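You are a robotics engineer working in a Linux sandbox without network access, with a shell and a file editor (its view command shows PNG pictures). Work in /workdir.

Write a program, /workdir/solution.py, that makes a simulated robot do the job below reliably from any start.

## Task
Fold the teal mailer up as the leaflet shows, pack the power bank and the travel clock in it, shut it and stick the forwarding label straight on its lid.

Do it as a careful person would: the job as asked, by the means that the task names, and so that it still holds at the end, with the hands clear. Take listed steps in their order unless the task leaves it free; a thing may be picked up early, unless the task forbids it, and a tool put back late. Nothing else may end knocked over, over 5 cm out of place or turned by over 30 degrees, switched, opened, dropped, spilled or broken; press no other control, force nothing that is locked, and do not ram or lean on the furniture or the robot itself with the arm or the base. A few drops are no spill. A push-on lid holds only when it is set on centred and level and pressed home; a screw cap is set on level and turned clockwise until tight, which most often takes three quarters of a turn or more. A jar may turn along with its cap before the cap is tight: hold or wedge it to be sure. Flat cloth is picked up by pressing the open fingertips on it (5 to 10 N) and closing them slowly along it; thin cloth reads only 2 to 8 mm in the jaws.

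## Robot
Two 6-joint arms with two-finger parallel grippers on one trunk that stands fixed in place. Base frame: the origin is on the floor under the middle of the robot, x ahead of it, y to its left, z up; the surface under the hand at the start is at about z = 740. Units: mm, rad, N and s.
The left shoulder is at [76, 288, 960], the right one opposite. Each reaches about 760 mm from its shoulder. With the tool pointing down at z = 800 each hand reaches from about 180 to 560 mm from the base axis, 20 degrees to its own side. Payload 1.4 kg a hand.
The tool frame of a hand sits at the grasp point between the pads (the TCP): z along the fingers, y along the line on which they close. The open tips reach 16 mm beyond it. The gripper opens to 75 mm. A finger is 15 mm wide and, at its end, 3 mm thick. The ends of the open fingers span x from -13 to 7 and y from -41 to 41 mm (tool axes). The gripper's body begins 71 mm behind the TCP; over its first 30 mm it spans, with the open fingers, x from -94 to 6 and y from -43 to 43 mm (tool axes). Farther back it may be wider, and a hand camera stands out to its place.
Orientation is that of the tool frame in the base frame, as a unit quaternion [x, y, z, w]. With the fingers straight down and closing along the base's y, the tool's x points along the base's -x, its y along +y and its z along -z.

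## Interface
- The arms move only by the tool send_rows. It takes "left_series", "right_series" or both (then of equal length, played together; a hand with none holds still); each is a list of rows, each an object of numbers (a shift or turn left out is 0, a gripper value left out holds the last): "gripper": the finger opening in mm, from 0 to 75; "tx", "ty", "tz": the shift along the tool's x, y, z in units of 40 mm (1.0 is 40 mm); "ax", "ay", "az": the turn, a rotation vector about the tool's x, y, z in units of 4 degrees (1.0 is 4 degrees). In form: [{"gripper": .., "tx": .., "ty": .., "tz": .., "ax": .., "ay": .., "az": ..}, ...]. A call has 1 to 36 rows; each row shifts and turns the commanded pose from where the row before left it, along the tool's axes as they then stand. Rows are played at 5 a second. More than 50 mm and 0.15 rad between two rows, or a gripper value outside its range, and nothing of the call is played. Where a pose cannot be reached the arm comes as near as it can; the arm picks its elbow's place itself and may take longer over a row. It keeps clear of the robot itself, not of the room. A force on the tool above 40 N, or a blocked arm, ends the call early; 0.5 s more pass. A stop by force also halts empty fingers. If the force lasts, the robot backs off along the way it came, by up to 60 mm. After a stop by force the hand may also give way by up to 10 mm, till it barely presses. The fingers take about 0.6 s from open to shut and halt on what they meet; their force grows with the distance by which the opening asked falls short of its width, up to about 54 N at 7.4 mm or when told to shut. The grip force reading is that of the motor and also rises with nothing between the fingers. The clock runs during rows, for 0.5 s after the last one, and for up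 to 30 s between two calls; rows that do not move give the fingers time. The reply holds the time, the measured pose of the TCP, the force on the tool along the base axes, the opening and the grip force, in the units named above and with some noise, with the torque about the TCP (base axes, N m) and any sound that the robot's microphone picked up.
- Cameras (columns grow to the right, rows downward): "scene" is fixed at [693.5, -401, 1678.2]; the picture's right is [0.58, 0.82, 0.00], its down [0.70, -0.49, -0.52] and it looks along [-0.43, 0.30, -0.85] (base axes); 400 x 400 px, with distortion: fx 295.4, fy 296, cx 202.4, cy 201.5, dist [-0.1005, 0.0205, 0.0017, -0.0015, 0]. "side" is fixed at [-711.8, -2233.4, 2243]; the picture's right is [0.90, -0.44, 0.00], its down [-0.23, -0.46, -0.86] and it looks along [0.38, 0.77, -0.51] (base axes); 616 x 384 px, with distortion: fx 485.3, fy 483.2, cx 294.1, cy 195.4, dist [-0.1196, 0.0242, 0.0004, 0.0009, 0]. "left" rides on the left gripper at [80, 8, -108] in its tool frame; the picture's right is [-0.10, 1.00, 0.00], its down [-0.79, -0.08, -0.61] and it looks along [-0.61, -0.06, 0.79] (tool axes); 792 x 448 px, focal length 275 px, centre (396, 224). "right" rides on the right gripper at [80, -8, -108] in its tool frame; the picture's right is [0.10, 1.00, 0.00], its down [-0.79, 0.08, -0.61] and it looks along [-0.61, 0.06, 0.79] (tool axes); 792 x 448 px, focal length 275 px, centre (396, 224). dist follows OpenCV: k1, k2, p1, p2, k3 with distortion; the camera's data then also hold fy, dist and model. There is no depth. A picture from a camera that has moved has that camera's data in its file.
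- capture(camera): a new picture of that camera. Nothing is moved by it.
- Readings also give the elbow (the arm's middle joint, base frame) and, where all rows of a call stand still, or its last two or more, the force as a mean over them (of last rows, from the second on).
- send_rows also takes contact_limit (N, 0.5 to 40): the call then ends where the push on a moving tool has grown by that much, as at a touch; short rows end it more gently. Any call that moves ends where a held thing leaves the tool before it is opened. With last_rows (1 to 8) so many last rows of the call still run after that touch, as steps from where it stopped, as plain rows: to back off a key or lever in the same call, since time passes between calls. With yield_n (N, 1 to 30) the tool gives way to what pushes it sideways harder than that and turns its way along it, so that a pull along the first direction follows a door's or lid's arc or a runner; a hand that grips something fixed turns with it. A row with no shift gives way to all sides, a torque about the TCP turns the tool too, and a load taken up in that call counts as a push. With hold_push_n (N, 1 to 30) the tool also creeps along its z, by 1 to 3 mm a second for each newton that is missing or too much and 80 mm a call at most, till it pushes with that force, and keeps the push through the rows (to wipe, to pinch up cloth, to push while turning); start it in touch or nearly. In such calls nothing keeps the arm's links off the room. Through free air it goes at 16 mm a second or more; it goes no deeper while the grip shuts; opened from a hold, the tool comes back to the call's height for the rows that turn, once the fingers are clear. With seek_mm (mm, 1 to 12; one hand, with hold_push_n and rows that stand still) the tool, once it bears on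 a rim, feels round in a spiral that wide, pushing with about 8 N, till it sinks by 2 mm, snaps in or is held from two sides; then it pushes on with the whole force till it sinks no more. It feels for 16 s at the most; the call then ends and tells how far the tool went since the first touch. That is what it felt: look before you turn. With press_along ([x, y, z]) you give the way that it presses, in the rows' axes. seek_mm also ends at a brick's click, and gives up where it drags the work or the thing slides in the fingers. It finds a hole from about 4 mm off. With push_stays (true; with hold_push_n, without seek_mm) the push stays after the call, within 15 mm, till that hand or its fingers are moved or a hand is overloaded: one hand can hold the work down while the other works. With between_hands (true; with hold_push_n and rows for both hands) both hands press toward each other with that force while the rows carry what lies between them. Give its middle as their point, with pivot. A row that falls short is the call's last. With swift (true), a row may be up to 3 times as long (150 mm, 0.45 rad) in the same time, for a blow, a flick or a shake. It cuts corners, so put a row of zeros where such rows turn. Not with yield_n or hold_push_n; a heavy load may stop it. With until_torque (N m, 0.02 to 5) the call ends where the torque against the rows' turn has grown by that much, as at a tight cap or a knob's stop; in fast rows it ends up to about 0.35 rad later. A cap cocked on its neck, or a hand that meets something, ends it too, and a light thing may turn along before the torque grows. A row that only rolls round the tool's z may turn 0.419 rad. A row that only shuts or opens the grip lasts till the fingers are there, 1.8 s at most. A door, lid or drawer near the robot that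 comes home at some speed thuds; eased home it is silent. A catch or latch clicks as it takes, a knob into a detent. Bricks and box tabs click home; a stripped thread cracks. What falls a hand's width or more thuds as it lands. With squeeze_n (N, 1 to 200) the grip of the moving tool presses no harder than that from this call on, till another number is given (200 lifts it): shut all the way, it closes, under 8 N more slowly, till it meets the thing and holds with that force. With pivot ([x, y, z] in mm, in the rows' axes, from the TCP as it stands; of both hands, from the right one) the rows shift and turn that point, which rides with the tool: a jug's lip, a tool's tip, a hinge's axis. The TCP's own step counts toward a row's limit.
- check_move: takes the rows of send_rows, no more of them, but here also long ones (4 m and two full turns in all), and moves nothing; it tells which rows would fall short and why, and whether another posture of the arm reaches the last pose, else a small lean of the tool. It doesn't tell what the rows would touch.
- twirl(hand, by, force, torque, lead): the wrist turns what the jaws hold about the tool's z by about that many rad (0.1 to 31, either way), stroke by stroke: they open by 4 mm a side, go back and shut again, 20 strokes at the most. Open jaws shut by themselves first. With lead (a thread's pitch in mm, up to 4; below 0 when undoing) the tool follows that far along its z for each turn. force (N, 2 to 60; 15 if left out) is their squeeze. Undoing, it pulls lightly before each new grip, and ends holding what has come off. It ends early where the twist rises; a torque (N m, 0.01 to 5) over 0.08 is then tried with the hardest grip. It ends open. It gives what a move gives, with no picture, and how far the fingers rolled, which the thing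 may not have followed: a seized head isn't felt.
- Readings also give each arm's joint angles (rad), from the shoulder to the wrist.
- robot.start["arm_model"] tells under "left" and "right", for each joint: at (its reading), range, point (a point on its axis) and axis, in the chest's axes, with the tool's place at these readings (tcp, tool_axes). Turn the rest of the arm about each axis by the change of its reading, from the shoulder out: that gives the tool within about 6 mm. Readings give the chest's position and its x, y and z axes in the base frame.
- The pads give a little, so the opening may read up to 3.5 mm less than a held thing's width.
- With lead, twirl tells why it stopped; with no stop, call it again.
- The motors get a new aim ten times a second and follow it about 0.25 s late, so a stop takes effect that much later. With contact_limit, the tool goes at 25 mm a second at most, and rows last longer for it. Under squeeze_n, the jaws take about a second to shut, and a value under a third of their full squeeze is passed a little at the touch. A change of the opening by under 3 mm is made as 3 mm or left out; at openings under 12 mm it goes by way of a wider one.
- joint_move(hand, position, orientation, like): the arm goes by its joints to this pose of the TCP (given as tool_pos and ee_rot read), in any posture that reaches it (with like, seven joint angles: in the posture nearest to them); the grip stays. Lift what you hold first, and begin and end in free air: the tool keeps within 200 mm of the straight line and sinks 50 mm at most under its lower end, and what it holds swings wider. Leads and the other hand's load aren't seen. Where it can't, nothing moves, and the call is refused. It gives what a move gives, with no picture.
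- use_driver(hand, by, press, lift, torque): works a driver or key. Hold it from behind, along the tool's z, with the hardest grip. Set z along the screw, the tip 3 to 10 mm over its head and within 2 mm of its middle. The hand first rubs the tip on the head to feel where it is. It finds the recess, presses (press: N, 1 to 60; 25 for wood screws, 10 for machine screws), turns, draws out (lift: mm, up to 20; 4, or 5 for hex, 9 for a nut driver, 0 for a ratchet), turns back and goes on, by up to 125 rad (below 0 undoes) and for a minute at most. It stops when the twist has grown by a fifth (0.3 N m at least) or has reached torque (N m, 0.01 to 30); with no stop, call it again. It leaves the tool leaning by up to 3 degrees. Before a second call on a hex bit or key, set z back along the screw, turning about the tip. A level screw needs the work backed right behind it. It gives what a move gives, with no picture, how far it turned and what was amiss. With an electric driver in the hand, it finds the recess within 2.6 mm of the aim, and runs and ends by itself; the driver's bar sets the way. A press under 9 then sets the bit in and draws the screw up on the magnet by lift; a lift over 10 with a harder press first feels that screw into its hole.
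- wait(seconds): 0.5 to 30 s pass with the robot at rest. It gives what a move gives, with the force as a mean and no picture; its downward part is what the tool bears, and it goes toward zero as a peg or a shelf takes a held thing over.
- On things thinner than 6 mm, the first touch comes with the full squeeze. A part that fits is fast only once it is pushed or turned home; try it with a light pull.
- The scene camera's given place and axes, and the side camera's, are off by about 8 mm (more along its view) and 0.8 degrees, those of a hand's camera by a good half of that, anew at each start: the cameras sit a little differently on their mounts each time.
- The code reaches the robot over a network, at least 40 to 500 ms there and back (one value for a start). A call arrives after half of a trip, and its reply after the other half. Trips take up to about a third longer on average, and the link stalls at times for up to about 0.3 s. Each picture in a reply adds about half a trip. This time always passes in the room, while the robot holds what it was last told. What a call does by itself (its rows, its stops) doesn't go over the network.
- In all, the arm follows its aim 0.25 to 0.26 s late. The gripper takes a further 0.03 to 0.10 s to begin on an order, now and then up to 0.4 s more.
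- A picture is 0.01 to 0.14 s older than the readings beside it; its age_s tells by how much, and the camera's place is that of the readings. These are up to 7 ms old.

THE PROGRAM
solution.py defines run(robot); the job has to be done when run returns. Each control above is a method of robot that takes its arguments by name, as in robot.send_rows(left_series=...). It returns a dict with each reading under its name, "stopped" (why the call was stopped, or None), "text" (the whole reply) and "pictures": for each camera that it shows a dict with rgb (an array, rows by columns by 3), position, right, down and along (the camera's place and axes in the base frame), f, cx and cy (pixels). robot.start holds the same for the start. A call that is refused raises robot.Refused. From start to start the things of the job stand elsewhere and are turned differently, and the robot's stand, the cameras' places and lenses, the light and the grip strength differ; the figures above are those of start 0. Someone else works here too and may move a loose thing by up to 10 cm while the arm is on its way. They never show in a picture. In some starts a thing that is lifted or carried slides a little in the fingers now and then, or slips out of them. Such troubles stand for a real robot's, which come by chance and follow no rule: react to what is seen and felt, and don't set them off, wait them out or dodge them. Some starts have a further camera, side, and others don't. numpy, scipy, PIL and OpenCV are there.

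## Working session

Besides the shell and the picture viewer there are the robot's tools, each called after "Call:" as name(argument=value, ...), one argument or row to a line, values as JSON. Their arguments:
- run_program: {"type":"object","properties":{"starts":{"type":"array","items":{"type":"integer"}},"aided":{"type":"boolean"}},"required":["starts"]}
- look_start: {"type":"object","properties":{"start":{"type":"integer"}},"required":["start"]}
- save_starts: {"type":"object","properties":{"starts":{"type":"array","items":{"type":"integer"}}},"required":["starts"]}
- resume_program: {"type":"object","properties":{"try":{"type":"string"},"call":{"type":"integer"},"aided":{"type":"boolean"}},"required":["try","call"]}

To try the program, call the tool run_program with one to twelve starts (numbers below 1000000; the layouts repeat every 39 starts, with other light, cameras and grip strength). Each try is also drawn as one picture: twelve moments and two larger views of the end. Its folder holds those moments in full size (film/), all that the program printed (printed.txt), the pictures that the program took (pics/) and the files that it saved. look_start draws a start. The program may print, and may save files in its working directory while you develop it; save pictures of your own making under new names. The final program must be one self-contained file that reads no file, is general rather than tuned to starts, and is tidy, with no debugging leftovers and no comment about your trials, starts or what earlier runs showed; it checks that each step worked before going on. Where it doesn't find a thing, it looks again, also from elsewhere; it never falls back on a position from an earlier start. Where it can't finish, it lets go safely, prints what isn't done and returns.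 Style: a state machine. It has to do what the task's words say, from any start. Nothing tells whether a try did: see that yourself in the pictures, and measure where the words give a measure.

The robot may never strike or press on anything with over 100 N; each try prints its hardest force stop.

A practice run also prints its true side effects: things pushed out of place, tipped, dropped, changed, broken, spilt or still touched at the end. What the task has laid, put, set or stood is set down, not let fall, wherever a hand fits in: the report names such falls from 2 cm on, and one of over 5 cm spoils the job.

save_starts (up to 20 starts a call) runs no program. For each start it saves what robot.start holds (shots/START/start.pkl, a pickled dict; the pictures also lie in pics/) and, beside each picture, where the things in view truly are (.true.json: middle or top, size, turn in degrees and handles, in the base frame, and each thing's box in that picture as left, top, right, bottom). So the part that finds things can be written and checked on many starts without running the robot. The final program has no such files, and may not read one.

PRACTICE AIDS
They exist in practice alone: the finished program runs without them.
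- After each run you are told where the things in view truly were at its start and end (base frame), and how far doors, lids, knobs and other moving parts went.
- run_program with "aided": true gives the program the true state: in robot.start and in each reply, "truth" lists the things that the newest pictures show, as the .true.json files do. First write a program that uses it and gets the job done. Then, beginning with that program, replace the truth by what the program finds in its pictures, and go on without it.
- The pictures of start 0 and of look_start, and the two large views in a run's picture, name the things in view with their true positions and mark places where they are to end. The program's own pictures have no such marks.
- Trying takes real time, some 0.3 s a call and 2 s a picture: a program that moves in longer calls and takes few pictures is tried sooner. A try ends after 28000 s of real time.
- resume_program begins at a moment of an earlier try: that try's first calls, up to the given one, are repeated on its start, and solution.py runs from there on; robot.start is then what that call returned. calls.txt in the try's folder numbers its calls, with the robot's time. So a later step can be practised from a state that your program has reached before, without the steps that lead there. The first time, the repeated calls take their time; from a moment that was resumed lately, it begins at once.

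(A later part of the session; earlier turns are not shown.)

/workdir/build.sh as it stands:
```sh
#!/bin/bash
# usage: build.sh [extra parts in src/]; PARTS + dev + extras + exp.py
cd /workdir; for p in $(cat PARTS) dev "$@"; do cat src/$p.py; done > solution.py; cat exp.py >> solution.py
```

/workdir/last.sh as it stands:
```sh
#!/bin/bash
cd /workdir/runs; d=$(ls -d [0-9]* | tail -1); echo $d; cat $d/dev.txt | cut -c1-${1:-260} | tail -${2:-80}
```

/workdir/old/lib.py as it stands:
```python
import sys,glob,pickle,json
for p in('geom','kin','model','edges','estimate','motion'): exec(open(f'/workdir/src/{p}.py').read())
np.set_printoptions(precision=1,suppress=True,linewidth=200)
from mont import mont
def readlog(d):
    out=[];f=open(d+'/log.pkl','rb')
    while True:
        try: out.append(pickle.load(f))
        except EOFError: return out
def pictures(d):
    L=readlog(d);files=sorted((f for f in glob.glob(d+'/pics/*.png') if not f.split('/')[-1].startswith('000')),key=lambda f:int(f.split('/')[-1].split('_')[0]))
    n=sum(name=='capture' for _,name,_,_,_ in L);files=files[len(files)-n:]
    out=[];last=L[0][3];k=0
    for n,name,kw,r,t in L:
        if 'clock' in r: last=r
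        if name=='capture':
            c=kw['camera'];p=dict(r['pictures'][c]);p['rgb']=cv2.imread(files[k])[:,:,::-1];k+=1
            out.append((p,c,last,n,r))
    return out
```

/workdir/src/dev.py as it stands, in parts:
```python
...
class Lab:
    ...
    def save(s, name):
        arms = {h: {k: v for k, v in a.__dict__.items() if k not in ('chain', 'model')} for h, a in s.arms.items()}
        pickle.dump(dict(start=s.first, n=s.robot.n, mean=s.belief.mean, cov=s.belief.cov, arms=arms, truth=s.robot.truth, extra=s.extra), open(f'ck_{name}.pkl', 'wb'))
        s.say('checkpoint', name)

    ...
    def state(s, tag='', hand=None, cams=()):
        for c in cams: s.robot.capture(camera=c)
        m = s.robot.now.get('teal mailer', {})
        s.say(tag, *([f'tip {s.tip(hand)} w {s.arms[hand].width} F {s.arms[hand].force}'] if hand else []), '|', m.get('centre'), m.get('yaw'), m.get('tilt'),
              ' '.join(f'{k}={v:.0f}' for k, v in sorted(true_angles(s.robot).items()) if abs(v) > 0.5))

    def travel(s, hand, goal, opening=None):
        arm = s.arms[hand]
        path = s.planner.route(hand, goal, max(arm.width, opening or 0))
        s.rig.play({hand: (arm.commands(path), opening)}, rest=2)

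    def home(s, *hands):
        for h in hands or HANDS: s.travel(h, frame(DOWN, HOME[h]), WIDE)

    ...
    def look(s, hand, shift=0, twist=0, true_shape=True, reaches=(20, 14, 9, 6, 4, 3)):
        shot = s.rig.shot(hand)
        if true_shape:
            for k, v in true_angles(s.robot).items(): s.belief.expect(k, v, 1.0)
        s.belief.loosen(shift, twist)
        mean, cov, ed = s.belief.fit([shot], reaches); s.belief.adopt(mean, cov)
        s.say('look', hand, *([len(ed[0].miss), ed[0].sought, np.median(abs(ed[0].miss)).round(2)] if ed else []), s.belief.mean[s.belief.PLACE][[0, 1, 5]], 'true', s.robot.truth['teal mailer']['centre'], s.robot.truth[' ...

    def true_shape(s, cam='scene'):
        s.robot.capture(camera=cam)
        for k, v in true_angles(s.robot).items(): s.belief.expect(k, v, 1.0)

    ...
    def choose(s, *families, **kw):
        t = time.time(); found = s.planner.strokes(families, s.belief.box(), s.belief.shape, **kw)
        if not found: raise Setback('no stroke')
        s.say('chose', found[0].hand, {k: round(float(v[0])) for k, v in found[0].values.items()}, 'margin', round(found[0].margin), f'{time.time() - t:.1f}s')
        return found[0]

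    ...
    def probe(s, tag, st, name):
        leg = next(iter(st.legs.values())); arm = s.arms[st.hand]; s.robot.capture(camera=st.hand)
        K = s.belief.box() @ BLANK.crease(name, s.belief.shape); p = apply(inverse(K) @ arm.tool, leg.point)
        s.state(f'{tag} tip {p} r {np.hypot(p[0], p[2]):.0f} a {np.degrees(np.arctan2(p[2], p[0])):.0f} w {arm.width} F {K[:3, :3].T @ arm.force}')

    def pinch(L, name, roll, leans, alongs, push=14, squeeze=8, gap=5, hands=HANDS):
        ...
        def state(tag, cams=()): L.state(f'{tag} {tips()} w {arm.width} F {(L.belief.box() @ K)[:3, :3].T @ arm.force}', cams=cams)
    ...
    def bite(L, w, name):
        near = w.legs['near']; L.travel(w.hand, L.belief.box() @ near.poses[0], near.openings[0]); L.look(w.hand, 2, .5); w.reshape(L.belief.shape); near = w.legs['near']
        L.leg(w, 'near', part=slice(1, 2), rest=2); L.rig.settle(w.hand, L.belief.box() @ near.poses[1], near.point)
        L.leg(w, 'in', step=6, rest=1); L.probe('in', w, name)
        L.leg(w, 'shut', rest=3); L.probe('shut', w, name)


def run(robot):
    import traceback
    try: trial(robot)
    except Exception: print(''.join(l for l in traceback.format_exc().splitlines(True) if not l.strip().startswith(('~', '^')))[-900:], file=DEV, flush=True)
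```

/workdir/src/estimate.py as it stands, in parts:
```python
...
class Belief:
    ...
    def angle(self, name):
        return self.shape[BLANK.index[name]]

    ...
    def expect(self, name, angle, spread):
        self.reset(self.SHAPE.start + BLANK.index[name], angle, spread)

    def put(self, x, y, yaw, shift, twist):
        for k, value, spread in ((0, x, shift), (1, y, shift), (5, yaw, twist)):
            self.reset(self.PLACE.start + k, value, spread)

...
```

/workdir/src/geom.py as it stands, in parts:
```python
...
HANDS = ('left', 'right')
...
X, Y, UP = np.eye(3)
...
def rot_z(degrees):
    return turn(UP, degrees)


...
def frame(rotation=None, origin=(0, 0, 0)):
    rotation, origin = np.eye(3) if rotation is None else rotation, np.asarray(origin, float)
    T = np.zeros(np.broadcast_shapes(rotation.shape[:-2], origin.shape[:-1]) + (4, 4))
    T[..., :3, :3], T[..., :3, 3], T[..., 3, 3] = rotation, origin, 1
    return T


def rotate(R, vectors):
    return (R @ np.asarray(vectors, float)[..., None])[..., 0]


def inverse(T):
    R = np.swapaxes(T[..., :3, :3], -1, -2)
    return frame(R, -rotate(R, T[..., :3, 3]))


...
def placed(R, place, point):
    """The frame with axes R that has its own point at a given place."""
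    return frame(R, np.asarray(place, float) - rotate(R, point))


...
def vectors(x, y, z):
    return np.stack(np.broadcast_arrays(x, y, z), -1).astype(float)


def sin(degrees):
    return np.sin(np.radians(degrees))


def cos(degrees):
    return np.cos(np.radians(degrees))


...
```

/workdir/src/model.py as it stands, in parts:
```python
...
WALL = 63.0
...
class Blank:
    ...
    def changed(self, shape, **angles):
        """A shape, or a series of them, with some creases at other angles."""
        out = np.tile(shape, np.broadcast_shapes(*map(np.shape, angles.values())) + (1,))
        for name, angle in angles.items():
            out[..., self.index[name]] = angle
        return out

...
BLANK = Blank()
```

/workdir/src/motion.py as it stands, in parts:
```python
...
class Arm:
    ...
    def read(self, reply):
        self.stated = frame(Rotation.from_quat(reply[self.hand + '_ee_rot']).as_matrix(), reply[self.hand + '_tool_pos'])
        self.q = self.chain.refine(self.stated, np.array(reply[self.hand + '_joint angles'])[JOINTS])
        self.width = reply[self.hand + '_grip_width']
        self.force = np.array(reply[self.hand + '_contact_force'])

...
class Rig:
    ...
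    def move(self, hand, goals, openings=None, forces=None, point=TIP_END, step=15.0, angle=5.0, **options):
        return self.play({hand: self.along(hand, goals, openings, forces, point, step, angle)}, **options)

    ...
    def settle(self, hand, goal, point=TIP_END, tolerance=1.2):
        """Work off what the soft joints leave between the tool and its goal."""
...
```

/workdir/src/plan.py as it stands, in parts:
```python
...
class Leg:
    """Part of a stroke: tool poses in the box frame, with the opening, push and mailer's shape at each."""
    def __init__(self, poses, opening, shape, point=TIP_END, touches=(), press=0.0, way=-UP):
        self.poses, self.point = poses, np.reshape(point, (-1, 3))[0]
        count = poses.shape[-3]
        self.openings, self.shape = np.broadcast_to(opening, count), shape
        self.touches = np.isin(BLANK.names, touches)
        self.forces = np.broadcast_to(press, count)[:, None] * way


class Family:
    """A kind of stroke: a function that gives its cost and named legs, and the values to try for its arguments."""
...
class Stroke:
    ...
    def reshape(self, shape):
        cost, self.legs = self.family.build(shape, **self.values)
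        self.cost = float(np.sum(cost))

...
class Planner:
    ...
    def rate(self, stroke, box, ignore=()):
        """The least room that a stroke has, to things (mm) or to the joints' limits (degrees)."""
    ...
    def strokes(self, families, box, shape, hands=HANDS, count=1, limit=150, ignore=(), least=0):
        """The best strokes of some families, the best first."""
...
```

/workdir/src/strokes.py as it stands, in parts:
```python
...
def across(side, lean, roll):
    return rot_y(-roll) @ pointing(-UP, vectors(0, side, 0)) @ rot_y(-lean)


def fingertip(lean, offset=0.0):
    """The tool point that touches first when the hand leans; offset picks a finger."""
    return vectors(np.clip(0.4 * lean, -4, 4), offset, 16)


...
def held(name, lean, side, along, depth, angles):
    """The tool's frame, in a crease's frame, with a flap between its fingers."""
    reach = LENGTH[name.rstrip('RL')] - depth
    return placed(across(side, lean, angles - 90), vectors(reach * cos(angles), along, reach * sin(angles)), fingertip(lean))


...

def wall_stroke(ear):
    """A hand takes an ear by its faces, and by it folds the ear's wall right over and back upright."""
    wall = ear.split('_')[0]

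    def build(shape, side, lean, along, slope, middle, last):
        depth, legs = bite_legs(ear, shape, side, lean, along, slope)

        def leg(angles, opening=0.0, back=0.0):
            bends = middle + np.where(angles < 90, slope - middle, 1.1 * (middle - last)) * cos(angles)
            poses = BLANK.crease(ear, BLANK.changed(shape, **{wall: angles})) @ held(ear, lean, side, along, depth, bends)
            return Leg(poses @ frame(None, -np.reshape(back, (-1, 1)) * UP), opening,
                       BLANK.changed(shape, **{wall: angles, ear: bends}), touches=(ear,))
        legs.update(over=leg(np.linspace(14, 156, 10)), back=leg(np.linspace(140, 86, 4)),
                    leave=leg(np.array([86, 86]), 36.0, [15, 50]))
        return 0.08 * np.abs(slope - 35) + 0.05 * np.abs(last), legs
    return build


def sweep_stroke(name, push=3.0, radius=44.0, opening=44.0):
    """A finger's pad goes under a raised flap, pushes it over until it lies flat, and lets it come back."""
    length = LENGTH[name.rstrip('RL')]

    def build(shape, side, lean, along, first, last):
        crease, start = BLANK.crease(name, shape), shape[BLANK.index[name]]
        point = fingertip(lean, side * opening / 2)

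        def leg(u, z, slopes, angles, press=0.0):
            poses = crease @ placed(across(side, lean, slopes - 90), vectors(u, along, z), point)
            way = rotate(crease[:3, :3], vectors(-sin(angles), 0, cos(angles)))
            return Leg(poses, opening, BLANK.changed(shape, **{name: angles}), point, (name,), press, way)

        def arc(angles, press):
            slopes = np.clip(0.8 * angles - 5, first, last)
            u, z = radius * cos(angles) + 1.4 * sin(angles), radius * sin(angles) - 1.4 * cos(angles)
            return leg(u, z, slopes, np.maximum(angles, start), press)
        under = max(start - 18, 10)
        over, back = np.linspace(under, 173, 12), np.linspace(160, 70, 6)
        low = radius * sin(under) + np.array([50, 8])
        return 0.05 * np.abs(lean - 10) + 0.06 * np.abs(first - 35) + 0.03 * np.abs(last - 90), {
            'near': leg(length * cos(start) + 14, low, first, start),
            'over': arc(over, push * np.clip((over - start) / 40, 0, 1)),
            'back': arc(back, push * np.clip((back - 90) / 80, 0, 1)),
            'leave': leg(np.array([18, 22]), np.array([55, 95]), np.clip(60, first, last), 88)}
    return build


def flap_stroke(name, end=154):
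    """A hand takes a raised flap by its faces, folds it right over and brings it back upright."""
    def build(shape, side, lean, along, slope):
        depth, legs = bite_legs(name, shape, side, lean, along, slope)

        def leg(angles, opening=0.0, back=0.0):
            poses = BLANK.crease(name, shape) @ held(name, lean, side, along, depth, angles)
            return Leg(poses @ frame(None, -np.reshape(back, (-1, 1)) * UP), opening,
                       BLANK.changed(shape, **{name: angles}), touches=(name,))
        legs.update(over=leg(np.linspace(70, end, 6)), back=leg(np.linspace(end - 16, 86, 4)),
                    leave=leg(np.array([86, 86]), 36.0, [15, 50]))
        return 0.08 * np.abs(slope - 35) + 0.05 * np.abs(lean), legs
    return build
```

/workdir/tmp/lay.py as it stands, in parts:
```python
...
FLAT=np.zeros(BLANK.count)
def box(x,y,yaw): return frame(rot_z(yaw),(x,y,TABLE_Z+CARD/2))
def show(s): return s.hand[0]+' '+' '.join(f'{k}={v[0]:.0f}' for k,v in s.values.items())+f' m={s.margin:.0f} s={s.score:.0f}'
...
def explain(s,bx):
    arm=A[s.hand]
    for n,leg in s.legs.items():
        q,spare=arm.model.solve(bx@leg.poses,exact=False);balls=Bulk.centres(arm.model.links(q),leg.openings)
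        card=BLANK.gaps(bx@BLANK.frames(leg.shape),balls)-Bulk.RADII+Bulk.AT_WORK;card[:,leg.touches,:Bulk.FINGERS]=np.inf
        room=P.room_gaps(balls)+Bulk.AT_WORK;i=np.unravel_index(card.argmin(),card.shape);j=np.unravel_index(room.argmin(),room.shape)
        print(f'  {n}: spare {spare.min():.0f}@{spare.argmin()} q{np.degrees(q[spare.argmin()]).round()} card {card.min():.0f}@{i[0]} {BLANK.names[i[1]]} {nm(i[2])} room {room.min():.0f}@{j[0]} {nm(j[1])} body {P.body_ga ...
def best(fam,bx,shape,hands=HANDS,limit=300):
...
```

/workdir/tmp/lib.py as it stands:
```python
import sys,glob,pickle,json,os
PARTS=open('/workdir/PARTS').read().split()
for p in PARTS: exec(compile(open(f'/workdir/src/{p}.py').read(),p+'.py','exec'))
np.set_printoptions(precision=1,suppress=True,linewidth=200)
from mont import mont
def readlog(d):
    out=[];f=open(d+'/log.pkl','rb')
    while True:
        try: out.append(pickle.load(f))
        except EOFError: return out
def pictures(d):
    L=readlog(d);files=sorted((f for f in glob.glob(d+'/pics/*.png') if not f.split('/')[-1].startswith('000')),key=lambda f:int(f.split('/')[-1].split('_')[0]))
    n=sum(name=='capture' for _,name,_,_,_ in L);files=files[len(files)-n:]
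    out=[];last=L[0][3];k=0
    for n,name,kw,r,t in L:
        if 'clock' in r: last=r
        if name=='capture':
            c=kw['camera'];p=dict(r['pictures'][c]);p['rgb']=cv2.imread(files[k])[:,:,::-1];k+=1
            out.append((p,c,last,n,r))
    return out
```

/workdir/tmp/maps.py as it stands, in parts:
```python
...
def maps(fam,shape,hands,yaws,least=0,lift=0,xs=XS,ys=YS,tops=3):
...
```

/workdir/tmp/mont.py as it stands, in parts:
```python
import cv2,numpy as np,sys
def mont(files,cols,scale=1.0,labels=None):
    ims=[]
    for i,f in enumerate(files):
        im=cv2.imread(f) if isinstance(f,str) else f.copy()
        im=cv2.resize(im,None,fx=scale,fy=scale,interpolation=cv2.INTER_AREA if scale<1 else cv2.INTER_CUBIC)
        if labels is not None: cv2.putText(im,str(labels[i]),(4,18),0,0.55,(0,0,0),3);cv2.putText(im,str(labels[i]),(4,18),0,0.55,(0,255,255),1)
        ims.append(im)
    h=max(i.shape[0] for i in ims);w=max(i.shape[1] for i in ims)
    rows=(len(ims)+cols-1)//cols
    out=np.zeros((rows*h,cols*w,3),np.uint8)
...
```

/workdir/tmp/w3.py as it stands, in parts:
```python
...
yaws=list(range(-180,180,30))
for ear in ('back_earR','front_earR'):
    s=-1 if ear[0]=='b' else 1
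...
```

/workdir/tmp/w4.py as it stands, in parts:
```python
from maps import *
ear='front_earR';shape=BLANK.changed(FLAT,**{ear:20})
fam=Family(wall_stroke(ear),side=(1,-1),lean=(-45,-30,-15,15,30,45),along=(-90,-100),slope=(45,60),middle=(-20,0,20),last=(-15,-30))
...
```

```bash
cd /workdir && python3 - <<'E'
p='src/strokes.py';s=open(p).read()
i=s.index('def sweep_stroke');j=s.index('def flap_stroke')
s=s[:i]+s[j:]
s=s.replace("""def wall_stroke(ear):""","""def wall_stroke(ear, end=156, rest=86):""")
s=s.replace("over=leg(np.linspace(14, 156, 10)), back=leg(np.linspace(140, 86, 4)),\n                    leave=leg(np.array([86, 86]), 36.0, [15, 50]))","over=leg(np.linspace(14, end, 10)), back=leg(np.linspace(end - 16, rest, 4)),\n                    leave=leg(np.array([rest, rest]), 36.0, [15, 50]))")
s+='''

def clamp_stroke(name, push=7.0):
    """A hand takes a standing panel by its faces."""
    def build(shape, side, lean, along):
        grip = BLANK.crease(name, shape) @ held(name, lean, side, along, 24, shape[BLANK.index[name]])

        def leg(back, opening, press=0.0):
            return Leg(grip @ frame(None, -np.reshape(back, (-1, 1)) * UP), opening, shape, touches=(name,), press=press)
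        return 0.05 * np.abs(lean - 10), {
            'near': leg([70, 42], 30.0), 'in': leg([0], 30.0), 'press': leg([0], 0.0, push)}
    return build


def poke_stroke(name, radius, push):
    """The shut fingertips push a flap right over, and let it come back."""
    point = np.array([0, 0, 12.0])

    def build(shape, up, along, lean, twist, first, last):
        crease, start = BLANK.crease(name, shape), shape[BLANK.index[name]]

        def leg(angles, gap, press=0.0, back=0.0):
            slopes = first + (last - first) * np.clip(angles / 130, 0, 1)
            R = across(up, lean, slopes - 90) @ rot_z(twist)
            place = vectors(radius * cos(angles) + gap * sin(angles), along, radius * sin(angles) - gap * cos(angles))
            way = rotate(crease[:3, :3], vectors(-sin(angles), 0, cos(angles)))
            poses = crease @ placed(R, place, point) @ frame(None, -np.reshape(back, (-1, 1)) * UP)
            return Leg(poses, 0.0, BLANK.changed(shape, **{name: angles}), point, (name,), press, way)
        over, back = np.linspace(start, 158, 9), np.linspace(140, 85, 4)
        return 0.05 * np.abs(first + 35) + 0.04 * np.abs(last - 45) + 0.06 * np.abs(lean - 35), {
            'near': leg(np.array([start, start]), np.array([20, 14]), back=[45, 0]),
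            'over': leg(over, 6, push * np.clip((over - start) / 25, 0, 1)),
            'back': leg(back, 6, push * (back - 85) / 70),
            'leave': leg(np.array([85, 85]), 14, back=[5, 55])}
    return build


def roll_stroke(end, radius=44.0, moment=170.0):
    """One fingertip rolls a side up and over; the other finger backs the outer wall, and the two shut on it."""
    panels = [name + end for name in ('outer', 'top', 'inner')]

    def build(shape, side, lean, along, first):
        crease = BLANK.crease(panels[0], shape)

        def leg(outer, bend, slopes, gap=3.0, load=0.0, back=0.0, opening=None):
            outer, bend, slopes = (np.asarray(v, float) for v in (outer, bend, slopes))
            shapes, flap = BLANK.changed(shape, **dict(zip(panels, (outer, bend, bend)))), outer + 2 * bend
            u = WALL * cos(outer) + 7 * cos(outer + bend) + radius * cos(flap) + gap * sin(flap)
            z = WALL * sin(outer) + 7 * sin(outer + bend) + radius * sin(flap) - gap * cos(flap)
            if opening is None:
                opening = np.where(flap > 140, (3 - u) / sin(slopes), np.clip(z - 25, 4, 66))
            point = fingertip(lean, -side * opening / 2)
            poses = crease @ placed(across(side, lean, slopes - 90), vectors(u, along, z), point)
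            lever = np.where(bend > 30, radius, np.hypot(u, z))
            way = rotate(crease[:3, :3], vectors(-sin(flap) * (flap < 180), 0, cos(flap)))
            return Leg(poses @ frame(None, -np.reshape(back, (-1, 1)) * UP), opening, shapes, fingertip(lean), panels,
                       load * moment / lever, way)
        rise = np.array([12, 24, 38, 52, 66, 80, 90, 90])
        return 0.06 * np.abs(lean - 20) + 0.2 * np.abs(first - 35), {
            'near': leg([5, 5], 0, first, back=[70, 30]),
            'up': leg(rise, np.array([0, 0, 1, 2, 3, 4, 6, 20]), first + (58 - first) * np.clip(rise / 45 - 1, 0, 1), load=1),
            'over': leg(np.full(5, 90), [32, 44, 54, 63, 72], [60, 70, 84, 90, 90], load=1),
            'shut': leg([90], [88], 90),
            'leave': leg([90, 90], [88, 88], 90, back=[0, 75], opening=30.0)}
    return build
'''
open(p,'w').write(s)
E
cd tmp && cat > w6.py <<'E'
from maps import *
shape=BLANK.changed(FLAT,front=83,back=83)
for n in ('front_earR','back_earR','front_earL','outerR','outerL','front','wingR','tuck'): print(n,BLANK.crease(n,shape)[:3].round(1).tolist())
yaws=[-120,-105,-90,-75,-60]
XS2=np.arange(340,501,40)
for ear,s in (('front_earR',-1),('back_earR',1)):
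    fam=Family(poke_stroke(ear,42,2.2),up=[s],along=[s*86],lean=(30,45,58),twist=(0,60,120,180,240,300),first=(-20,-35),last=(10,30,50))
    print(ear);maps(fam,shape,['right'],yaws,xs=XS2)
shape=BLANK.changed(shape,front_earR=83,back_earR=83)
fam=Family(roll_stroke('R'),side=(1,-1),lean=(0,15,30),along=(-15,0,15),first=(35,42))
maps(fam,shape,['right'],yaws,xs=XS2,least=-8)
s=best(fam,box(420,0,-90),shape,['right']);print(show(s));explain(s,box(420,0,-90))
for n,l in s.legs.items(): print(n,l.openings.round(),l.forces.round(1).tolist())
fam=Family(clamp_stroke('front'),side=(1,-1),lean=(-30,-15,0,15,30,45),along=(-55,-30,30,55))
maps(fam,shape,['left'],yaws,xs=XS2)
E
python3 w6.py
```

```text
front_earR [[1.0, 0.0, 0.0, 85.0], [0.0, 0.1, 1.0, -49.6], [0.0, -1.0, 0.1, -56.1]]
back_earR [[1.0, 0.0, 0.0, 85.0], [0.0, 0.1, -1.0, 49.6], [0.0, 1.0, 0.1, -56.1]]
front_earL [[-1.0, 0.0, 0.0, -85.0], [0.0, -0.1, 1.0, -49.6], [0.0, 1.0, 0.1, -56.1]]
outerR [[1.0, 0.0, 0.0, 88.2], [0.0, 1.0, 0.0, 0.0], [0.0, 0.0, 1.0, 0.0]]
outerL [[-1.0, 0.0, 0.0, -88.2], [0.0, -1.0, 0.0, 0.0], [0.0, 0.0, 1.0, 0.0]]
front [[0.0, 1.0, 0.0, 0.0], [-1.0, 0.0, 0.0, -56.5], [0.0, 0.0, 1.0, 0.0]]
wingR [[1.0, 0.0, 0.0, 77.0], [0.0, 0.1, -1.0, 49.6], [0.0, 1.0, 0.1, -56.1]]
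tuck [[0.0, -1.0, 0.0, 0.0], [0.1, 0.0, -1.0, 77.5], [1.0, 0.0, 0.1, 171.2]]
front_earR
32 of 108 clear; best 22.0
right yaw -120   yaw -105   yaw -90    yaw -75    yaw -60  
 500  588877777  578887766  456776666  .04666664  ...02....
 460  222222211  788777766  568876666  256666666  ..2434310
 420  11111110.  555555456  688776666  566666666  .46666652
 380  .........  .........  887766666  677666666  466666665
 340  .........  .........  222222221  887766666  666666666
     500 50 -120 26 {'up': -1, 'along': -86, 'lean': 45, 'twist': 180, 'first': -20, 'last': 30}
     500 150 -120 26 {'up': -1, 'along': -86, 'lean': 45, 'twist': 180, 'first': -20, 'last': 30}
     500 100 -120 26 {'up': -1, 'along': -86, 'lean': 45, 'twist': 180, 'first': -20, 'last': 30}
back_earR
12 of 108 clear; best 16.0
right yaw -120   yaw -105   yaw -90  
 500  642....0.  .........  .........
 460  643.....0  0........  .........
 420  654.....2  1.....0..  .........
 380  664.....3  2.....20.  .........
 340  6640....0  4.....130  ....10...
     340 200 -120 19 {'up': 1, 'along': 86, 'lean': 45, 'twist': 120, 'first': -20, 'last': 30}
     340 150 -120 19 {'up': 1, 'along': 86, 'lean': 45, 'twist': 120, 'first': -20, 'last': 30}
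     380 150 -120 19 {'up': 1, 'along': 86, 'lean': 45, 'twist': 120, 'first': -20, 'last': 30}Traceback (most recent call last):
  File "/workdir/tmp/w6.py", line 11, in <module>
    maps(fam,shape,['right'],yaws,xs=XS2,least=-8)
    ~~~~^^^^^^^^^^^^^^^^^^^^^^^^^^^^^^^^^^^^^^^^^^
  File "/workdir/tmp/maps.py", line 15, in maps
    cost,poses=fam.poses(shape)
               ~~~~~~~~~^^^^^^^
  File "plan.py", line 24, in poses
    s=np.zeros(BLANK.count)
                     ^^^^^^
  File "strokes.py", line 172, in build
  File "strokes.py", line 168, in leg
  File "plan.py", line 11, in __init__
    h=np.arctan2(W[...,1],W[...,0]);rad=np.stack([np.cos(h),np.sin(h),0*h],-1);lat=np.stack([-np.sin(h),np.cos(h),0*h],-1)
                                    ^^^^^^^^^^^^^^^^^^^^^^^^^^^^^^^
    return _broadcast_to(array, shape, subok=subok, readonly=True)
    it = np.nditer(
        (array,), flags=['multi_index', 'refs_ok', 'zerosize_ok'] + extras,
        op_flags=['readonly'], itershape=shape, order='C')
ValueError: input operand has more dimensions than allowed by the axis remapping
```

```bash
cd /workdir && python3 - <<'E'
p='src/plan.py';s=open(p).read()
s=s.replace("""        count = poses.shape[-3]
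        self.openings, self.shape = np.broadcast_to(opening, count), shape""","""        count = poses.shape[:-2]
        self.openings, self.shape = np.broadcast_to(opening, count), shape""")
s=s.replace("np.broadcast_to(press, count)[:, None] * way","np.broadcast_to(press, count)[..., None] * way")
open(p,'w').write(s)
E
cd tmp && cat > w6.py <<'E'
from maps import *
shape=BLANK.changed(FLAT,front=83,back=83)
yaws=[-165,-150,-135,-120,-105,-90]
XS2=np.arange(340,501,40)
for ear,s in (('front_earR',-1),('back_earR',1)):
    fam=Family(poke_stroke(ear,42,2.2),up=[s],along=[s*86],lean=(30,45,58),twist=(0,60,90,120,150,180,210,240,300),first=(-20,-35),last=(10,30,50))
    print(ear);maps(fam,shape,['right'],yaws,xs=XS2)
shape=BLANK.changed(shape,front_earR=83,back_earR=83)
fam=Family(roll_stroke('R'),side=(1,-1),lean=(0,15,30),along=(-15,0,15),first=(35,42))
maps(fam,shape,['right'],yaws,xs=XS2,least=-12)
s=best(fam,box(420,0,-105),shape,['right']);print(show(s));explain(s,box(420,0,-105))
for n,l in s.legs.items(): print(n,l.openings.round(),l.forces.round(1).tolist())
fam=Family(clamp_stroke('front'),side=(1,-1),lean=(-30,-15,0,15,30,45),along=(-55,55))
maps(fam,shape,['left'],yaws,xs=XS2)
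E
python3 w6.py
```

```text
front_earR
58 of 162 clear; best 23.0
right yaw -165   yaw -150   yaw -135   yaw -120   yaw -105   yaw -90  
 500  ..4555588  .24444444  444444444  588888888  578888888  456778887
 460  ...222222  .22222222  222222222  444444433  788888888  568888887
 420  .........  .........  .........  222222211  555555456  688888887
 380  .........  .........  .........  .........  22222210.  887766667
 340  .........  .........  .........  .........  .........  333332221
     500 -50 -90 27 {'up': -1, 'along': -86, 'lean': 58, 'twist': 210, 'first': -20, 'last': 30}
     500 -100 -90 27 {'up': -1, 'along': -86, 'lean': 58, 'twist': 210, 'first': -20, 'last': 30}
     460 50 -105 27 {'up': -1, 'along': -86, 'lean': 58, 'twist': 210, 'first': -20, 'last': 30}
back_earR
24 of 162 clear; best 16.0
right yaw -165   yaw -150   yaw -135   yaw -120   yaw -105   yaw -90  
 500  356666554  566666411  4666411..  64211..0.  111......  .........
 460  556632222  5666653..  6666311..  64311...0  111......  .........
 420  1222221..  6665432..  666630...  65411...2  111...0..  .........
 380  .........  222220...  66664....  66410...3  211...20.  1........
 340  .........  .........  00000....  6640....0  411...130  1...10...
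     500 100 -165 19 {'up': 1, 'along': 86, 'lean': 45, 'twist': 120, 'first': -20, 'last': 30}
     500 50 -165 19 {'up': 1, 'along': 86, 'lean': 45, 'twist': 120, 'first': -20, 'last': 30}
     460 200 -120 19 {'up': 1, 'along': 86, 'lean': 45, 'twist': 120, 'first': -20, 'last': 30}
20 of 36 clear; best 9.0
right yaw -120   yaw -105   yaw -90  
 500  ..2333444  .04444444  .24444444
 460  .........  .34444444  .44444444
 420  .........  .22222234  344444444
 380  .........  ........1  444444444
 340  .........  .........  333333344
     500 -200 -90 13 {'side': -1, 'lean': 30, 'along': 15, 'first': 35}
     500 -150 -90 13 {'side': -1, 'lean': 30, 'along': 15, 'first': 35}
     500 -100 -90 13 {'side': -1, 'lean': 30, 'along': 15, 'first': 35}
r side=-1 lean=15 along=-15 first=42 m=8 s=6
  near: spare 25@0 q[-18.  17. 150.  -5.  43.  13.] card 90@1 innerR palm room 22@0 cam body 10
  up: spare 27@0 q[ -6.  29. 148. -26.  48.  28.] card 30@7 wingR fin room 33@0 tip body 38
  over: spare 50@0 q[ 26.  19. 125.   5.  79.  48.] card 10@4 front_earR tip room 48@4 tip body 94
  shut: spare 58@0 q[ 35.  37. 103.  30. 101.  49.] card 8@0 front_earR fin room 36@0 tip body 89
  leave: spare 45@1 q[ 36.  26. 102.  43. 101.  50.] card 10@0 lid palm room 36@0 tip body 88
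near [4. 4.] [[-0.0, 0.0, 0.0], [-0.0, 0.0, 0.0]]
up [ 4. 19. 44. 65. 66. 66. 66. 66.] [[-0.3, 0.0, 1.5], [-0.6, 0.0, 1.4], [-1.0, 0.0, 1.1], [-1.2, 0.0, 0.8], [-1.4, 0.0, 0.5], [-1.5, 0.0, 0.1], [-1.5, 0.0, -0.3], [-1.2, 0.0, -1.0]]
over [52. 55. 52. 47. 38.] [[-1.7, 0.0, -3.5], [-0.1, 0.0, -3.9], [0.0, 0.0, -3.7], [0.0, 0.0, -3.1], [0.0, 0.0, -2.3]]
shut [16.] [[0.0, 0.0, -0.0]]
leave [30. 30.] [[0.0, 0.0, -0.0], [0.0, 0.0, -0.0]]
20 of 24 clear; best 31.0
left yaw -165   yaw -150   yaw -135   yaw -120   yaw -105   yaw -90  
 500  999999762  99999960.  9999982..  99999840.  999999764  999999774
 460  999999963  99999993.  99999961.  999999963  999999976  999999977
 420  999999995  99999996.  999999960  999999987  999999997  999999997
 380  999999995  999999992  999999994  999999997  999999997  999999997
 340  999999998  999999995  999999998  999999999  999999999  999999999
     340 200 -165 35 {'side': 1, 'lean': 0, 'along': 55}
     340 150 -165 35 {'side': 1, 'lean': 0, 'along': 55}
     340 100 -165 35 {'side': 1, 'lean': 0, 'along': 55}
```

```bash
cd /workdir && python3 - <<'E'
p='src/dev.py';s=open(p).read()
s=s.replace('''

def run(robot):''','''
    def sync(L, hand):
        """place from truth, refined by a look"""
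        L.true_shape(); m = L.robot.truth['teal mailer']; off = L.extra.setdefault('off', np.zeros(3))
        L.belief.put(m['centre'][0] + off[0], m['centre'][1] + off[1], m['yaw'] + off[2], 4, 1.5); L.look(hand)

    def fold(L, w, name, probes=(4,)):
        n = len(w.legs['over'].poses)
        for part in (slice(0, n - 2), slice(n - 2, n - 1), slice(n - 1, n)): L.leg(w, 'over', part=part, step=10); L.probe('over', w, name)
        L.leg(w, 'back', step=10); L.probe('back', w, name)
        L.rig.grip(w.hand, 36); L.leg(w, 'leave'); L.sync(w.hand); L.state('folded')

    def clamp(L, st):
        near = st.legs['near']; h = st.hand; L.travel(h, L.belief.box() @ near.poses[0], near.openings[0]); L.look(h, 2, .5); st.reshape(L.belief.shape); near = st.legs['near']
        L.leg(st, 'near', part=slice(1, 2), rest=1); L.leg(st, 'in', rest=2); L.rig.settle(h, L.belief.box() @ st.legs['in'].poses[0])
        L.rig.grip(h, 0, rest=3); L.extra['grip'] = inverse(L.belief.box()) @ L.arms[h].tool; L.extra['holder'] = h; L.state('clamped', h, [h])

    def shift(L, x=None, y=None, yaw=None, lift=0, press=0):
        h = L.extra['holder']; p = L.belief.mean[L.belief.PLACE]
        if x is not None: p[0], p[1], p[5] = x, y, yaw
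        goal = frame(None, lift * UP) @ L.belief.box() @ L.extra['grip']
        L.rig.move(h, goal, step=12, angle=4, rest=2)
        if press: L.rig.move(h, [goal] * 3, forces=np.array([.4, .8, 1])[:, None] * press * -UP, rest=2)
        else: L.rig.settle(h, goal)
        L.state('shifted', h, ['scene'])

    def unclamp(L):
        h = L.extra['holder']; L.rig.move(h, L.belief.box() @ L.extra['grip'], rest=1); L.rig.grip(h, 30); L.rig.move(h, L.arms[h].tool @ frame(None, (0, 0, -65))); L.sync(h)

    def carry(L, x, y, yaw, hands=HANDS):
        fam = Family(clamp_stroke('front'), side=(1, -1), lean=(-15, 0, 15, 30), along=(-40, 0, 40)); target = frame(rot_z(yaw), (x, y, 741.4)); best = None
        for st in L.planner.strokes([fam], L.belief.box(), L.belief.shape, hands, count=20):
            a = st.score; L.planner.rate(st, target)
            if best is None or min(a, st.score) > best[0]: best = min(a, st.score), st
        L.clamp(best[1]); L.shift(x, y, yaw); L.unclamp(); return best[1].hand


def run(robot):''')
open(p,'w').write(s)
E
cat > exp.py <<'E'


def trial(robot):
    L = Lab(robot, '/workdir/runs/042_start34/ck_cal.pkl')
    L.extra['off'] = np.array([-3, 1, 0.])
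    h = L.pinch('front_earL', 35, (0, 10, 20), (-76,))
    if L.belief.angle('front_earL') < 1: L.belief.expect('front_earL', 18, 1)
    w = L.choose(Family(wall_stroke('front_earL', 66, 34), side=(1, -1), lean=(-40, -30, -20, 20, 30, 40), along=(-88, -98), slope=(45, 52, 60), middle=(-40, -20, 0), last=(0,)), hands=[h])
    L.bite(w, 'front_earL'); L.fold(w, 'front'); L.home(h); L.save('raised')
    if L.belief.angle('front') < 1: L.belief.expect('front', 30, 1)
    w = L.choose(Family(flap_stroke('front'), side=(1, -1), lean=(-15, 0, 15, 30, 40), along=(-55, 0, 55), slope=(50, 65)), least=-3)
    L.bite(w, 'front'); L.fold(w, 'front'); L.save('front')
E
./build.sh; python3 dry.py 34
```

```text
40 chose left {'side': 1, 'lean': 20, 'roll': 35, 'along': -76} margin 5 0.0s
  File "/workdir/solution.py", line 1433, in run
  File "/workdir/solution.py", line 1442, in trial
  File "/workdir/solution.py", line 1349, in choose
    if not found: raise Setback('no stroke')
<run_path>.Setback: no stroke
dry ok, clock 26
```

```bash
cd /workdir/tmp && cat > w7.py <<'E'
from maps import *
ear='front_earL';shape=BLANK.changed(FLAT,**{ear:18})
fam=Family(wall_stroke('front_earL', 66, 34), side=(1, -1), lean=(-40, -30, -20,0, 20, 30, 40), along=(88, 98), slope=(45, 52, 60), middle=(-20, 0,20), last=(0,))
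print(BLANK.crease(ear,FLAT)[:3])
bx=box(417,-26,-120)
for h in HANDS: s=best(fam,bx,shape,[h]);print(show(s));explain(s,bx)
maps(fam,shape,HANDS,list(range(-180,180,30)),xs=np.arange(280,521,40))
E
python3 w7.py
```

```text
[[ -1.   0.   0. -85.]
 [  0.  -1.   0.   0.]
 [  0.   0.   1.   0.]]
l side=1 lean=40 along=88 slope=45 middle=0 last=0 m=16 s=13
  near: spare 31@0 q[  3.  31. 127. -10.  39.   6.] card 29@1 front_earL tip room 18@1 tip body 111
  in: spare 34@0 q[  7.  38. 131. -25.  42.  11.] card 38@0 outerL tip room 18@0 tip body 100
  shut: spare 34@0 q[  8.  36. 132. -23.  42.  11.] card 49@0 front tip room 39@0 tip body 99
  over: spare 20@9 q[ 8. 68. 64. 68. 46. 31.] card 17@9 innerL fin room 16@9 palm body 116
  back: spare 33@0 q[ 9. 59. 76. 54. 48. 21.] card 39@0 innerL fin room 37@0 palm body 157
  leave: spare 40@1 q[ 5. 44. 91. 45. 48.  8.] card 52@0 outerL tip room 48@0 tip body 160
r side=-1 lean=-40 along=98 slope=60 middle=20 last=0 m=-78 s=-80
  near: spare -66@1 q[ 67.  94.  14. 107. 126. -83.] card 20@1 front fin room 4@1 fin body 52
  in: spare -53@0 q[ 67.  94.  14. 107. 126. -83.] card 19@0 front tip room 2@0 fin body 49
  shut: spare -48@0 q[ 67.  93.  14. 108. 126. -83.] card 45@0 front fin room 23@0 palm body 53
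  over: spare -78@9 q[  49.   86.   14.  120.   88. -147.] card 6@9 front tip room 46@9 tip body 71
  back: spare -63@0 q[  53.   85.   14.  114.   93. -129.] card 18@0 front tip room 50@0 tip body 100
  leave: spare -64@1 q[  58.   81.   14.  113.  101. -112.] card 27@0 front tip room 55@0 tip body 98
61 of 252 clear; best 19.0
left yaw -150   yaw -120   yaw -90    yaw -60    yaw -30    yaw 0      yaw 30   
 520  .........  .........  777777777  556777777  77777740.  6775.....  .........
 480  .........  ...01221.  777777777  222222211  31.......  5675.....  1........
 440  .........  ..2566655  556666666  .........  .........  2333.....  3........
 400  .........  .25677777  .......01  .........  .........  .........  .........
 360  .........  256777777  .........  .........  .........  .........  .........
 320  .........  313344444  .........  .........  .........  .........  .........
 280  ..012332.  2........  .........  .........  .........  .........  .........
     520 50 -30 23 {'side': -1, 'lean': -20, 'along': 88, 'slope': 60, 'middle': 20, 'last': 0}
     520 0 -30 23 {'side': -1, 'lean': -20, 'along': 88, 'slope': 60, 'middle': 20, 'last': 0}
     520 -150 -60 23 {'side': -1, 'lean': -20, 'along': 88, 'slope': 60, 'middle': 20, 'last': 0}
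right yaw -60    yaw -30    yaw 0      yaw 30     yaw 60     yaw 90   
 520  ......477  ..2777764  777777776  777777767  023432...  .........
 480  ......112  ...235642  377765554  777776555  67777762.  .........
 440  .........  .........  ....12221  666665345  777777763  .........
 400  .........  .........  .........  .........  777766776  .........
 360  .........  .........  .........  .........  776555567  ...010...
 320  .........  .........  .........  .........  333333333  146654320
 280  .........  .........  .........  .........  .........  677776643
     440 -50 60 23 {'side': -1, 'lean': -20, 'along': 88, 'slope': 60, 'middle': 20, 'last': 0}
     440 0 60 23 {'side': -1, 'lean': -20, 'along': 88, 'slope': 60, 'middle': 20, 'last': 0}
     400 200 60 23 {'side': -1, 'lean': -20, 'along': 88, 'slope': 60, 'middle': 20, 'last': 0}
```

```bash
cd /workdir && sed -i 's/along=(-88, -98), slope=(45, 52, 60), middle=(-40, -20, 0), last=(0,))/along=(88, 98), slope=(45, 52, 60), middle=(0, 20), last=(0,))/; s/(0, 10, 20), (-76,))/(0, 10, 20), (76,))/' exp.py && ./build.sh; python3 dry.py 34
```

```text
40 chose left {'side': 1, 'lean': 10, 'roll': 35, 'along': 76} margin 11 0.1s
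55 chose left {'side': 1, 'lean': 40, 'along': 98, 'slope': 45, 'middle': 20, 'last': 0} margin 7 0.1s
75 chose right {'side': 1, 'lean': 30, 'along': 0, 'slope': 50} margin 8 0.3s
dry ok, clock 77
```

Call:
resume_program(
  try="042_start34",
  call=40,
  aided=true,
)

```text
start 34: the program ran to its end; ended at 202 s after 56 calls; force stops 0; side effects: none; picture: runs/043_start34/film.png
truly, at the start (base frame, mm): teal mailer middle [417.0, -26.0, 741.0], turned -120.0 degrees; power bank middle [588.0, -297.0, 748.0], turned -177.0 degrees; teal mailer inside top [420.0, -28.0, 743.0], turned -120.0 degrees; travel clock middle [507.0, -442.0, 749.0], turned -10.0 degrees; forwarding label middle [557.0, 295.0, 815.0], turned -127.0 degrees; teal mailer right inner wall middle [323.0, -190.0, 741.0], turned to 0.0 degrees (shut 90.0, open 0.0); teal mailer right wall top middle [340.0, -161.0, 741.0], turned to -0.0 degrees (shut 90.0, open 0.0); teal mailer right outer wall middle [357.0, -130.0, 741.0], turned to -0.0 degrees (shut 90.0, open 0.0); teal mailer right front ear middle [287.0, -78.0, 741.0], turned to -0.0 degrees (shut 90.0, open 0.0); teal mailer front wall middle [341.0, 17.0, 741.0], turned to 0.0 degrees (shut 90.0, open 0.0); teal mailer right back ear middle [437.0, -165.0, 741.0], turned to -0.0 degrees (shut 90.0, open 0.0); teal mailer left front ear middle [396.0, 112.0, 741.0], turned to -0.0 degrees (shut 90.0, open 0.0); teal mailer left outer wall middle [477.0, 78.0, 741.0], turned to -0.0 degrees (shut 90.0, open 0.0); teal mailer back wall middle [493.0, -70.0, 741.0], turned to -0.0 degrees (shut 90.0, open 0.0); teal mailer right lid wing middle [519.0, -200.0, 741.0], turned to 0.0 degrees (shut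 90.0, open 0.0); teal mailer left wall top middle [494.0, 108.0, 741.0], turned to -0.0 degrees (shut 90.0, open 0.0)
truly, at the end (base frame, mm): teal mailer middle [425.0, -50.0, 742.0], turned -122.0 degrees; power bank middle [588.0, -297.0, 748.0], turned -177.0 degrees; teal mailer inside top [428.0, -52.0, 743.0], turned -122.0 degrees; travel clock middle [507.0, -442.0, 749.0], turned -10.0 degrees; forwarding label middle [557.0, 295.0, 815.0], turned -127.0 degrees; teal mailer front wall middle [350.0, -3.0, 742.0], turned to 0.2 degrees (shut 90.0, open 0.0); teal mailer right front ear middle [293.0, -98.0, 742.0], turned to 1.3 degrees (shut 90.0, open 0.0); teal mailer right outer wall middle [361.0, -152.0, 742.0], turned to -0.0 degrees (shut 90.0, open 0.0); teal mailer left front ear middle [408.0, 88.0, 749.0], turned to 17.9 degrees (shut 90.0, open 0.0); teal mailer right wall top middle [343.0, -181.0, 742.0], turned to 0.1 degrees (shut 90.0, open 0.0); teal mailer back wall middle [500.0, -96.0, 742.0], turned to 0.0 degrees (shut 90.0, open 0.0); teal mailer left outer wall middle [488.0, 53.0, 742.0], turned to 0.0 degrees (shut 90.0, open 0.0); teal mailer right back ear middle [440.0, -189.0, 742.0], turned to 0.0 degrees (shut 90.0, open 0.0); teal mailer right inner wall middle [325.0, -210.0, 742.0], turned to 0.1 degrees (shut 90.0, open 0.0); teal mailer left wall top middle [506.0, 82.0, 742.0], turned to -0.1 degrees (shut 90.0, open 0.0); teal mailer left back ear middle [556.0, -2.0, 742.0], turned to 0.4 degrees (shut 90.0, open 0.0)
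truly, parts that move: teal mailer right inner wall turns from 90 (shut) to 0 (open) degrees: 0 at the start, 0 to 0.1 on the way, 0.1 at the end; teal mailer right wall top turns from 90 (shut) to 0 (open) degrees: -0 at the start, -0 to 0.1 on the way, 0.1 at the end; teal mailer right outer wall turns from 90 (shut) to 0 (open) degrees: -0 at the start, -0 to -0 on the way, -0 at the end; teal mailer right front ear turns from 90 (shut) to 0 (open) degrees: -0 at the start, -0 to 1.3 on the way, 1.3 at the end; teal mailer front wall turns from 90 (shut) to 0 (open) degrees: 0 at the start, 0 to 0.2 on the way, 0.2 at the end; teal mailer right back ear turns from 90 (shut) to 0 (open) degrees: -0 at the start, -0 to -0 on the way, 0 at the end; teal mailer left front ear turns from 90 (shut) to 0 (open) degrees: -0 at the start, -0 to 17.9 on the way, 17.9 at the end; teal mailer left outer wall turns from 90 (shut) to 0 (open) degrees: -0 at the start, -0 to 0.1 on the way, 0 at the end
```

```bash
cd /workdir && ./last.sh 230 60
```

```text
043_start34
40 chose left {'side': 1, 'lean': 10, 'roll': 35, 'along': 76} margin 11 0.1s
42 look left 314 401 0.24 [ 413.7  -24.2 -119.8] true [417.0, -26.0, 741.0] -120.0
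48 shut [-17.4  76.8  -0.6] [51.5 76.7 -3. ] w 69.0 F [ 4.2 -2.3 13.7] | [417.0, -25.0, 742.0] -120.0 0 
50 top [-16.   77.1  -0. ] [27.3 76.  31.2] w 53.4 F [ 3.3  2.6 13.2] | [416.0, -27.0, 742.0] -120.0 0 front_earL=17
52 back [-14.5  77.3  -0. ] [37.4 77.4 14.1] w 53.8 F [-0.1 -3.1 12.6] | [416.0, -27.0, 742.0] -120.0 0 front_earL=17
55 look left 287 370 0.27 [ 414.2  -24.2 -119.7] true [416.0, -28.0, 742.0] -120.0
55 done [-19.7  76.3  55.3] [54.5 76.6 65. ] w 74.9 F [-0.3  0.1 -1.7] | [416.0, -28.0, 742.0] -120.0 0 front_earL=17
55 chose left {'side': 1, 'lean': 40, 'along': 98, 'slope': 45, 'middle': 20, 'last': 0} margin 6 0.2s
57 look left 275 289 0.21 [ 413.3  -24.7 -119.6] true [416.0, -28.0, 742.0] -120.0
61 in tip [25.5 99.6 15.5] r 30 a 31 w 35.8 F [ 2.4 -2.  -3.8] | [417.0, -28.0, 742.0] -120.0 0 front_earL=17
63 shut tip [27.3 93.7 27.5] r 39 a 45 w 0.0 F [ 0.6 -0.1 -2.8] | [425.0, -50.0, 742.0] -122.0 0 front_earL=18 front_earR=1
65 over tip [   1.3 -118.3   43.5] r 43 a 88 w 0.0 F [6.  1.7 1.7] | [425.0, -50.0, 742.0] -122.0 0 front_earL=18 front_earR=1
67 over tip [  -1.3 -117.8   42.3] r 42 a 92 w 0.0 F [7.2 2.  0.8] | [425.0, -50.0, 742.0] -122.0 0 front_earL=18 front_earR=1
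69 over tip [  -5.2 -117.6   41.9] r 42 a 97 w 0.0 F [7.4 2.9 1.5] | [425.0, -50.0, 742.0] -122.0 0 front_earL=18 front_earR=1
71 back tip [  24.6 -109.7   37.7] r 45 a 57 w 0.0 F [-4.9 -1.9 -2. ] | [425.0, -50.0, 742.0] -122.0 0 front_earL=18 front_earR=1
75 look left 245 345 0.16 [ 422.1  -47.9 -121.3] true [425.0, -50.0, 742.0] -122.0
75 folded | [425.0, -50.0, 742.0] -122.0 0 front_earL=18 front_earR=1
76 checkpoint raised
76 chose right {'side': 1, 'lean': 30, 'along': 0, 'slope': 50} margin 8 0.3s
78 look right 166 177 0.16 [ 420.1  -48.5 -122. ] true [425.0, -50.0, 742.0] -122.0
82 in tip [55.  -0.4 13.5] r 57 a 14 w 36.0 F [ 1.9 -3.2 -2.1] | [425.0, -50.0, 742.0] -122.0 0 front_earL=18 front_earR=1
84 shut tip [45.2 -2.8 50.7] r 68 a 48 w 0.0 F [ 0.4  0.3 -3.5] | [425.0, -50.0, 742.0] -122.0 0 front_earL=18 front_earR=1
86 over tip [-36.2  -3.7  57.4] r 68 a 122 w 0.0 F [4.9 4.7 0.6] | [425.0, -50.0, 742.0] -122.0 0 front_earL=18 front_earR=1
88 over tip [-52.5  -4.7  42.7] r 68 a 141 w 0.0 F [6.5 4.4 1.5] | [425.0, -50.0, 742.0] -122.0 0 front_earL=18 front_earR=1
90 over tip [-64.5  -5.1  22.5] r 68 a 161 w 0.0 F [7.3 4.7 1.2] | [425.0, -50.0, 742.0] -122.0 0 front_earL=18 front_earR=1
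92 back tip [ 8.5 -0.8 63.6] r 64 a 82 w 0.0 F [-1.8 -4.4 -1.9] | [425.0, -50.0, 742.0] -122.0 0 front_earL=18 front_earR=1
96 look right 206 210 0.16 [ 421.2  -48.6 -122.1] true [425.0, -50.0, 742.0] -122.0
96 folded | [425.0, -50.0, 742.0] -122.0 0 front_earL=18 front_earR=1
96 checkpoint front
```

```bash
cd /workdir && ls runs/043_start34/pics | tr '\n' ' ' && python3 - <<'E'
import sys;sys.path.insert(0,'tmp')
from lib import *
P=pictures('/workdir/runs/043_start34')
ims=[np.ascontiguousarray(p['rgb'][60:360,200:600,::-1]) for p,c,l,n,r in P if n in (50,57,61,63)]
cv2.imwrite('tmp/a.png',mont(ims,2,1.8,['50 top','57 look','61 in','63 shut']))
E
```

```text
058_left.json 058_left.png 068_left.json 068_left.png 071_left.json 071_left.png 074_left.json 074_left.png 077_left.json 077_left.png 081_left.json 081_left.png 084_left.json 084_left.png 086_left.json 086_left.png 088_left.json 088_left.png 091_left.json 091_left.png 093_left.json 093_left.png 097_scene.json 097_scene.png 098_left.json 098_left.png 102_right.json 102_right.png 106_right.json 106_right.png 109_right.json 109_right.png 111_right.json 111_right.png 113_right.json 113_right.png 115_right.json 115_right.png 118_right.json 118_right.png 121_scene.json 121_scene.png 122_right.json 122_right.png 
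```

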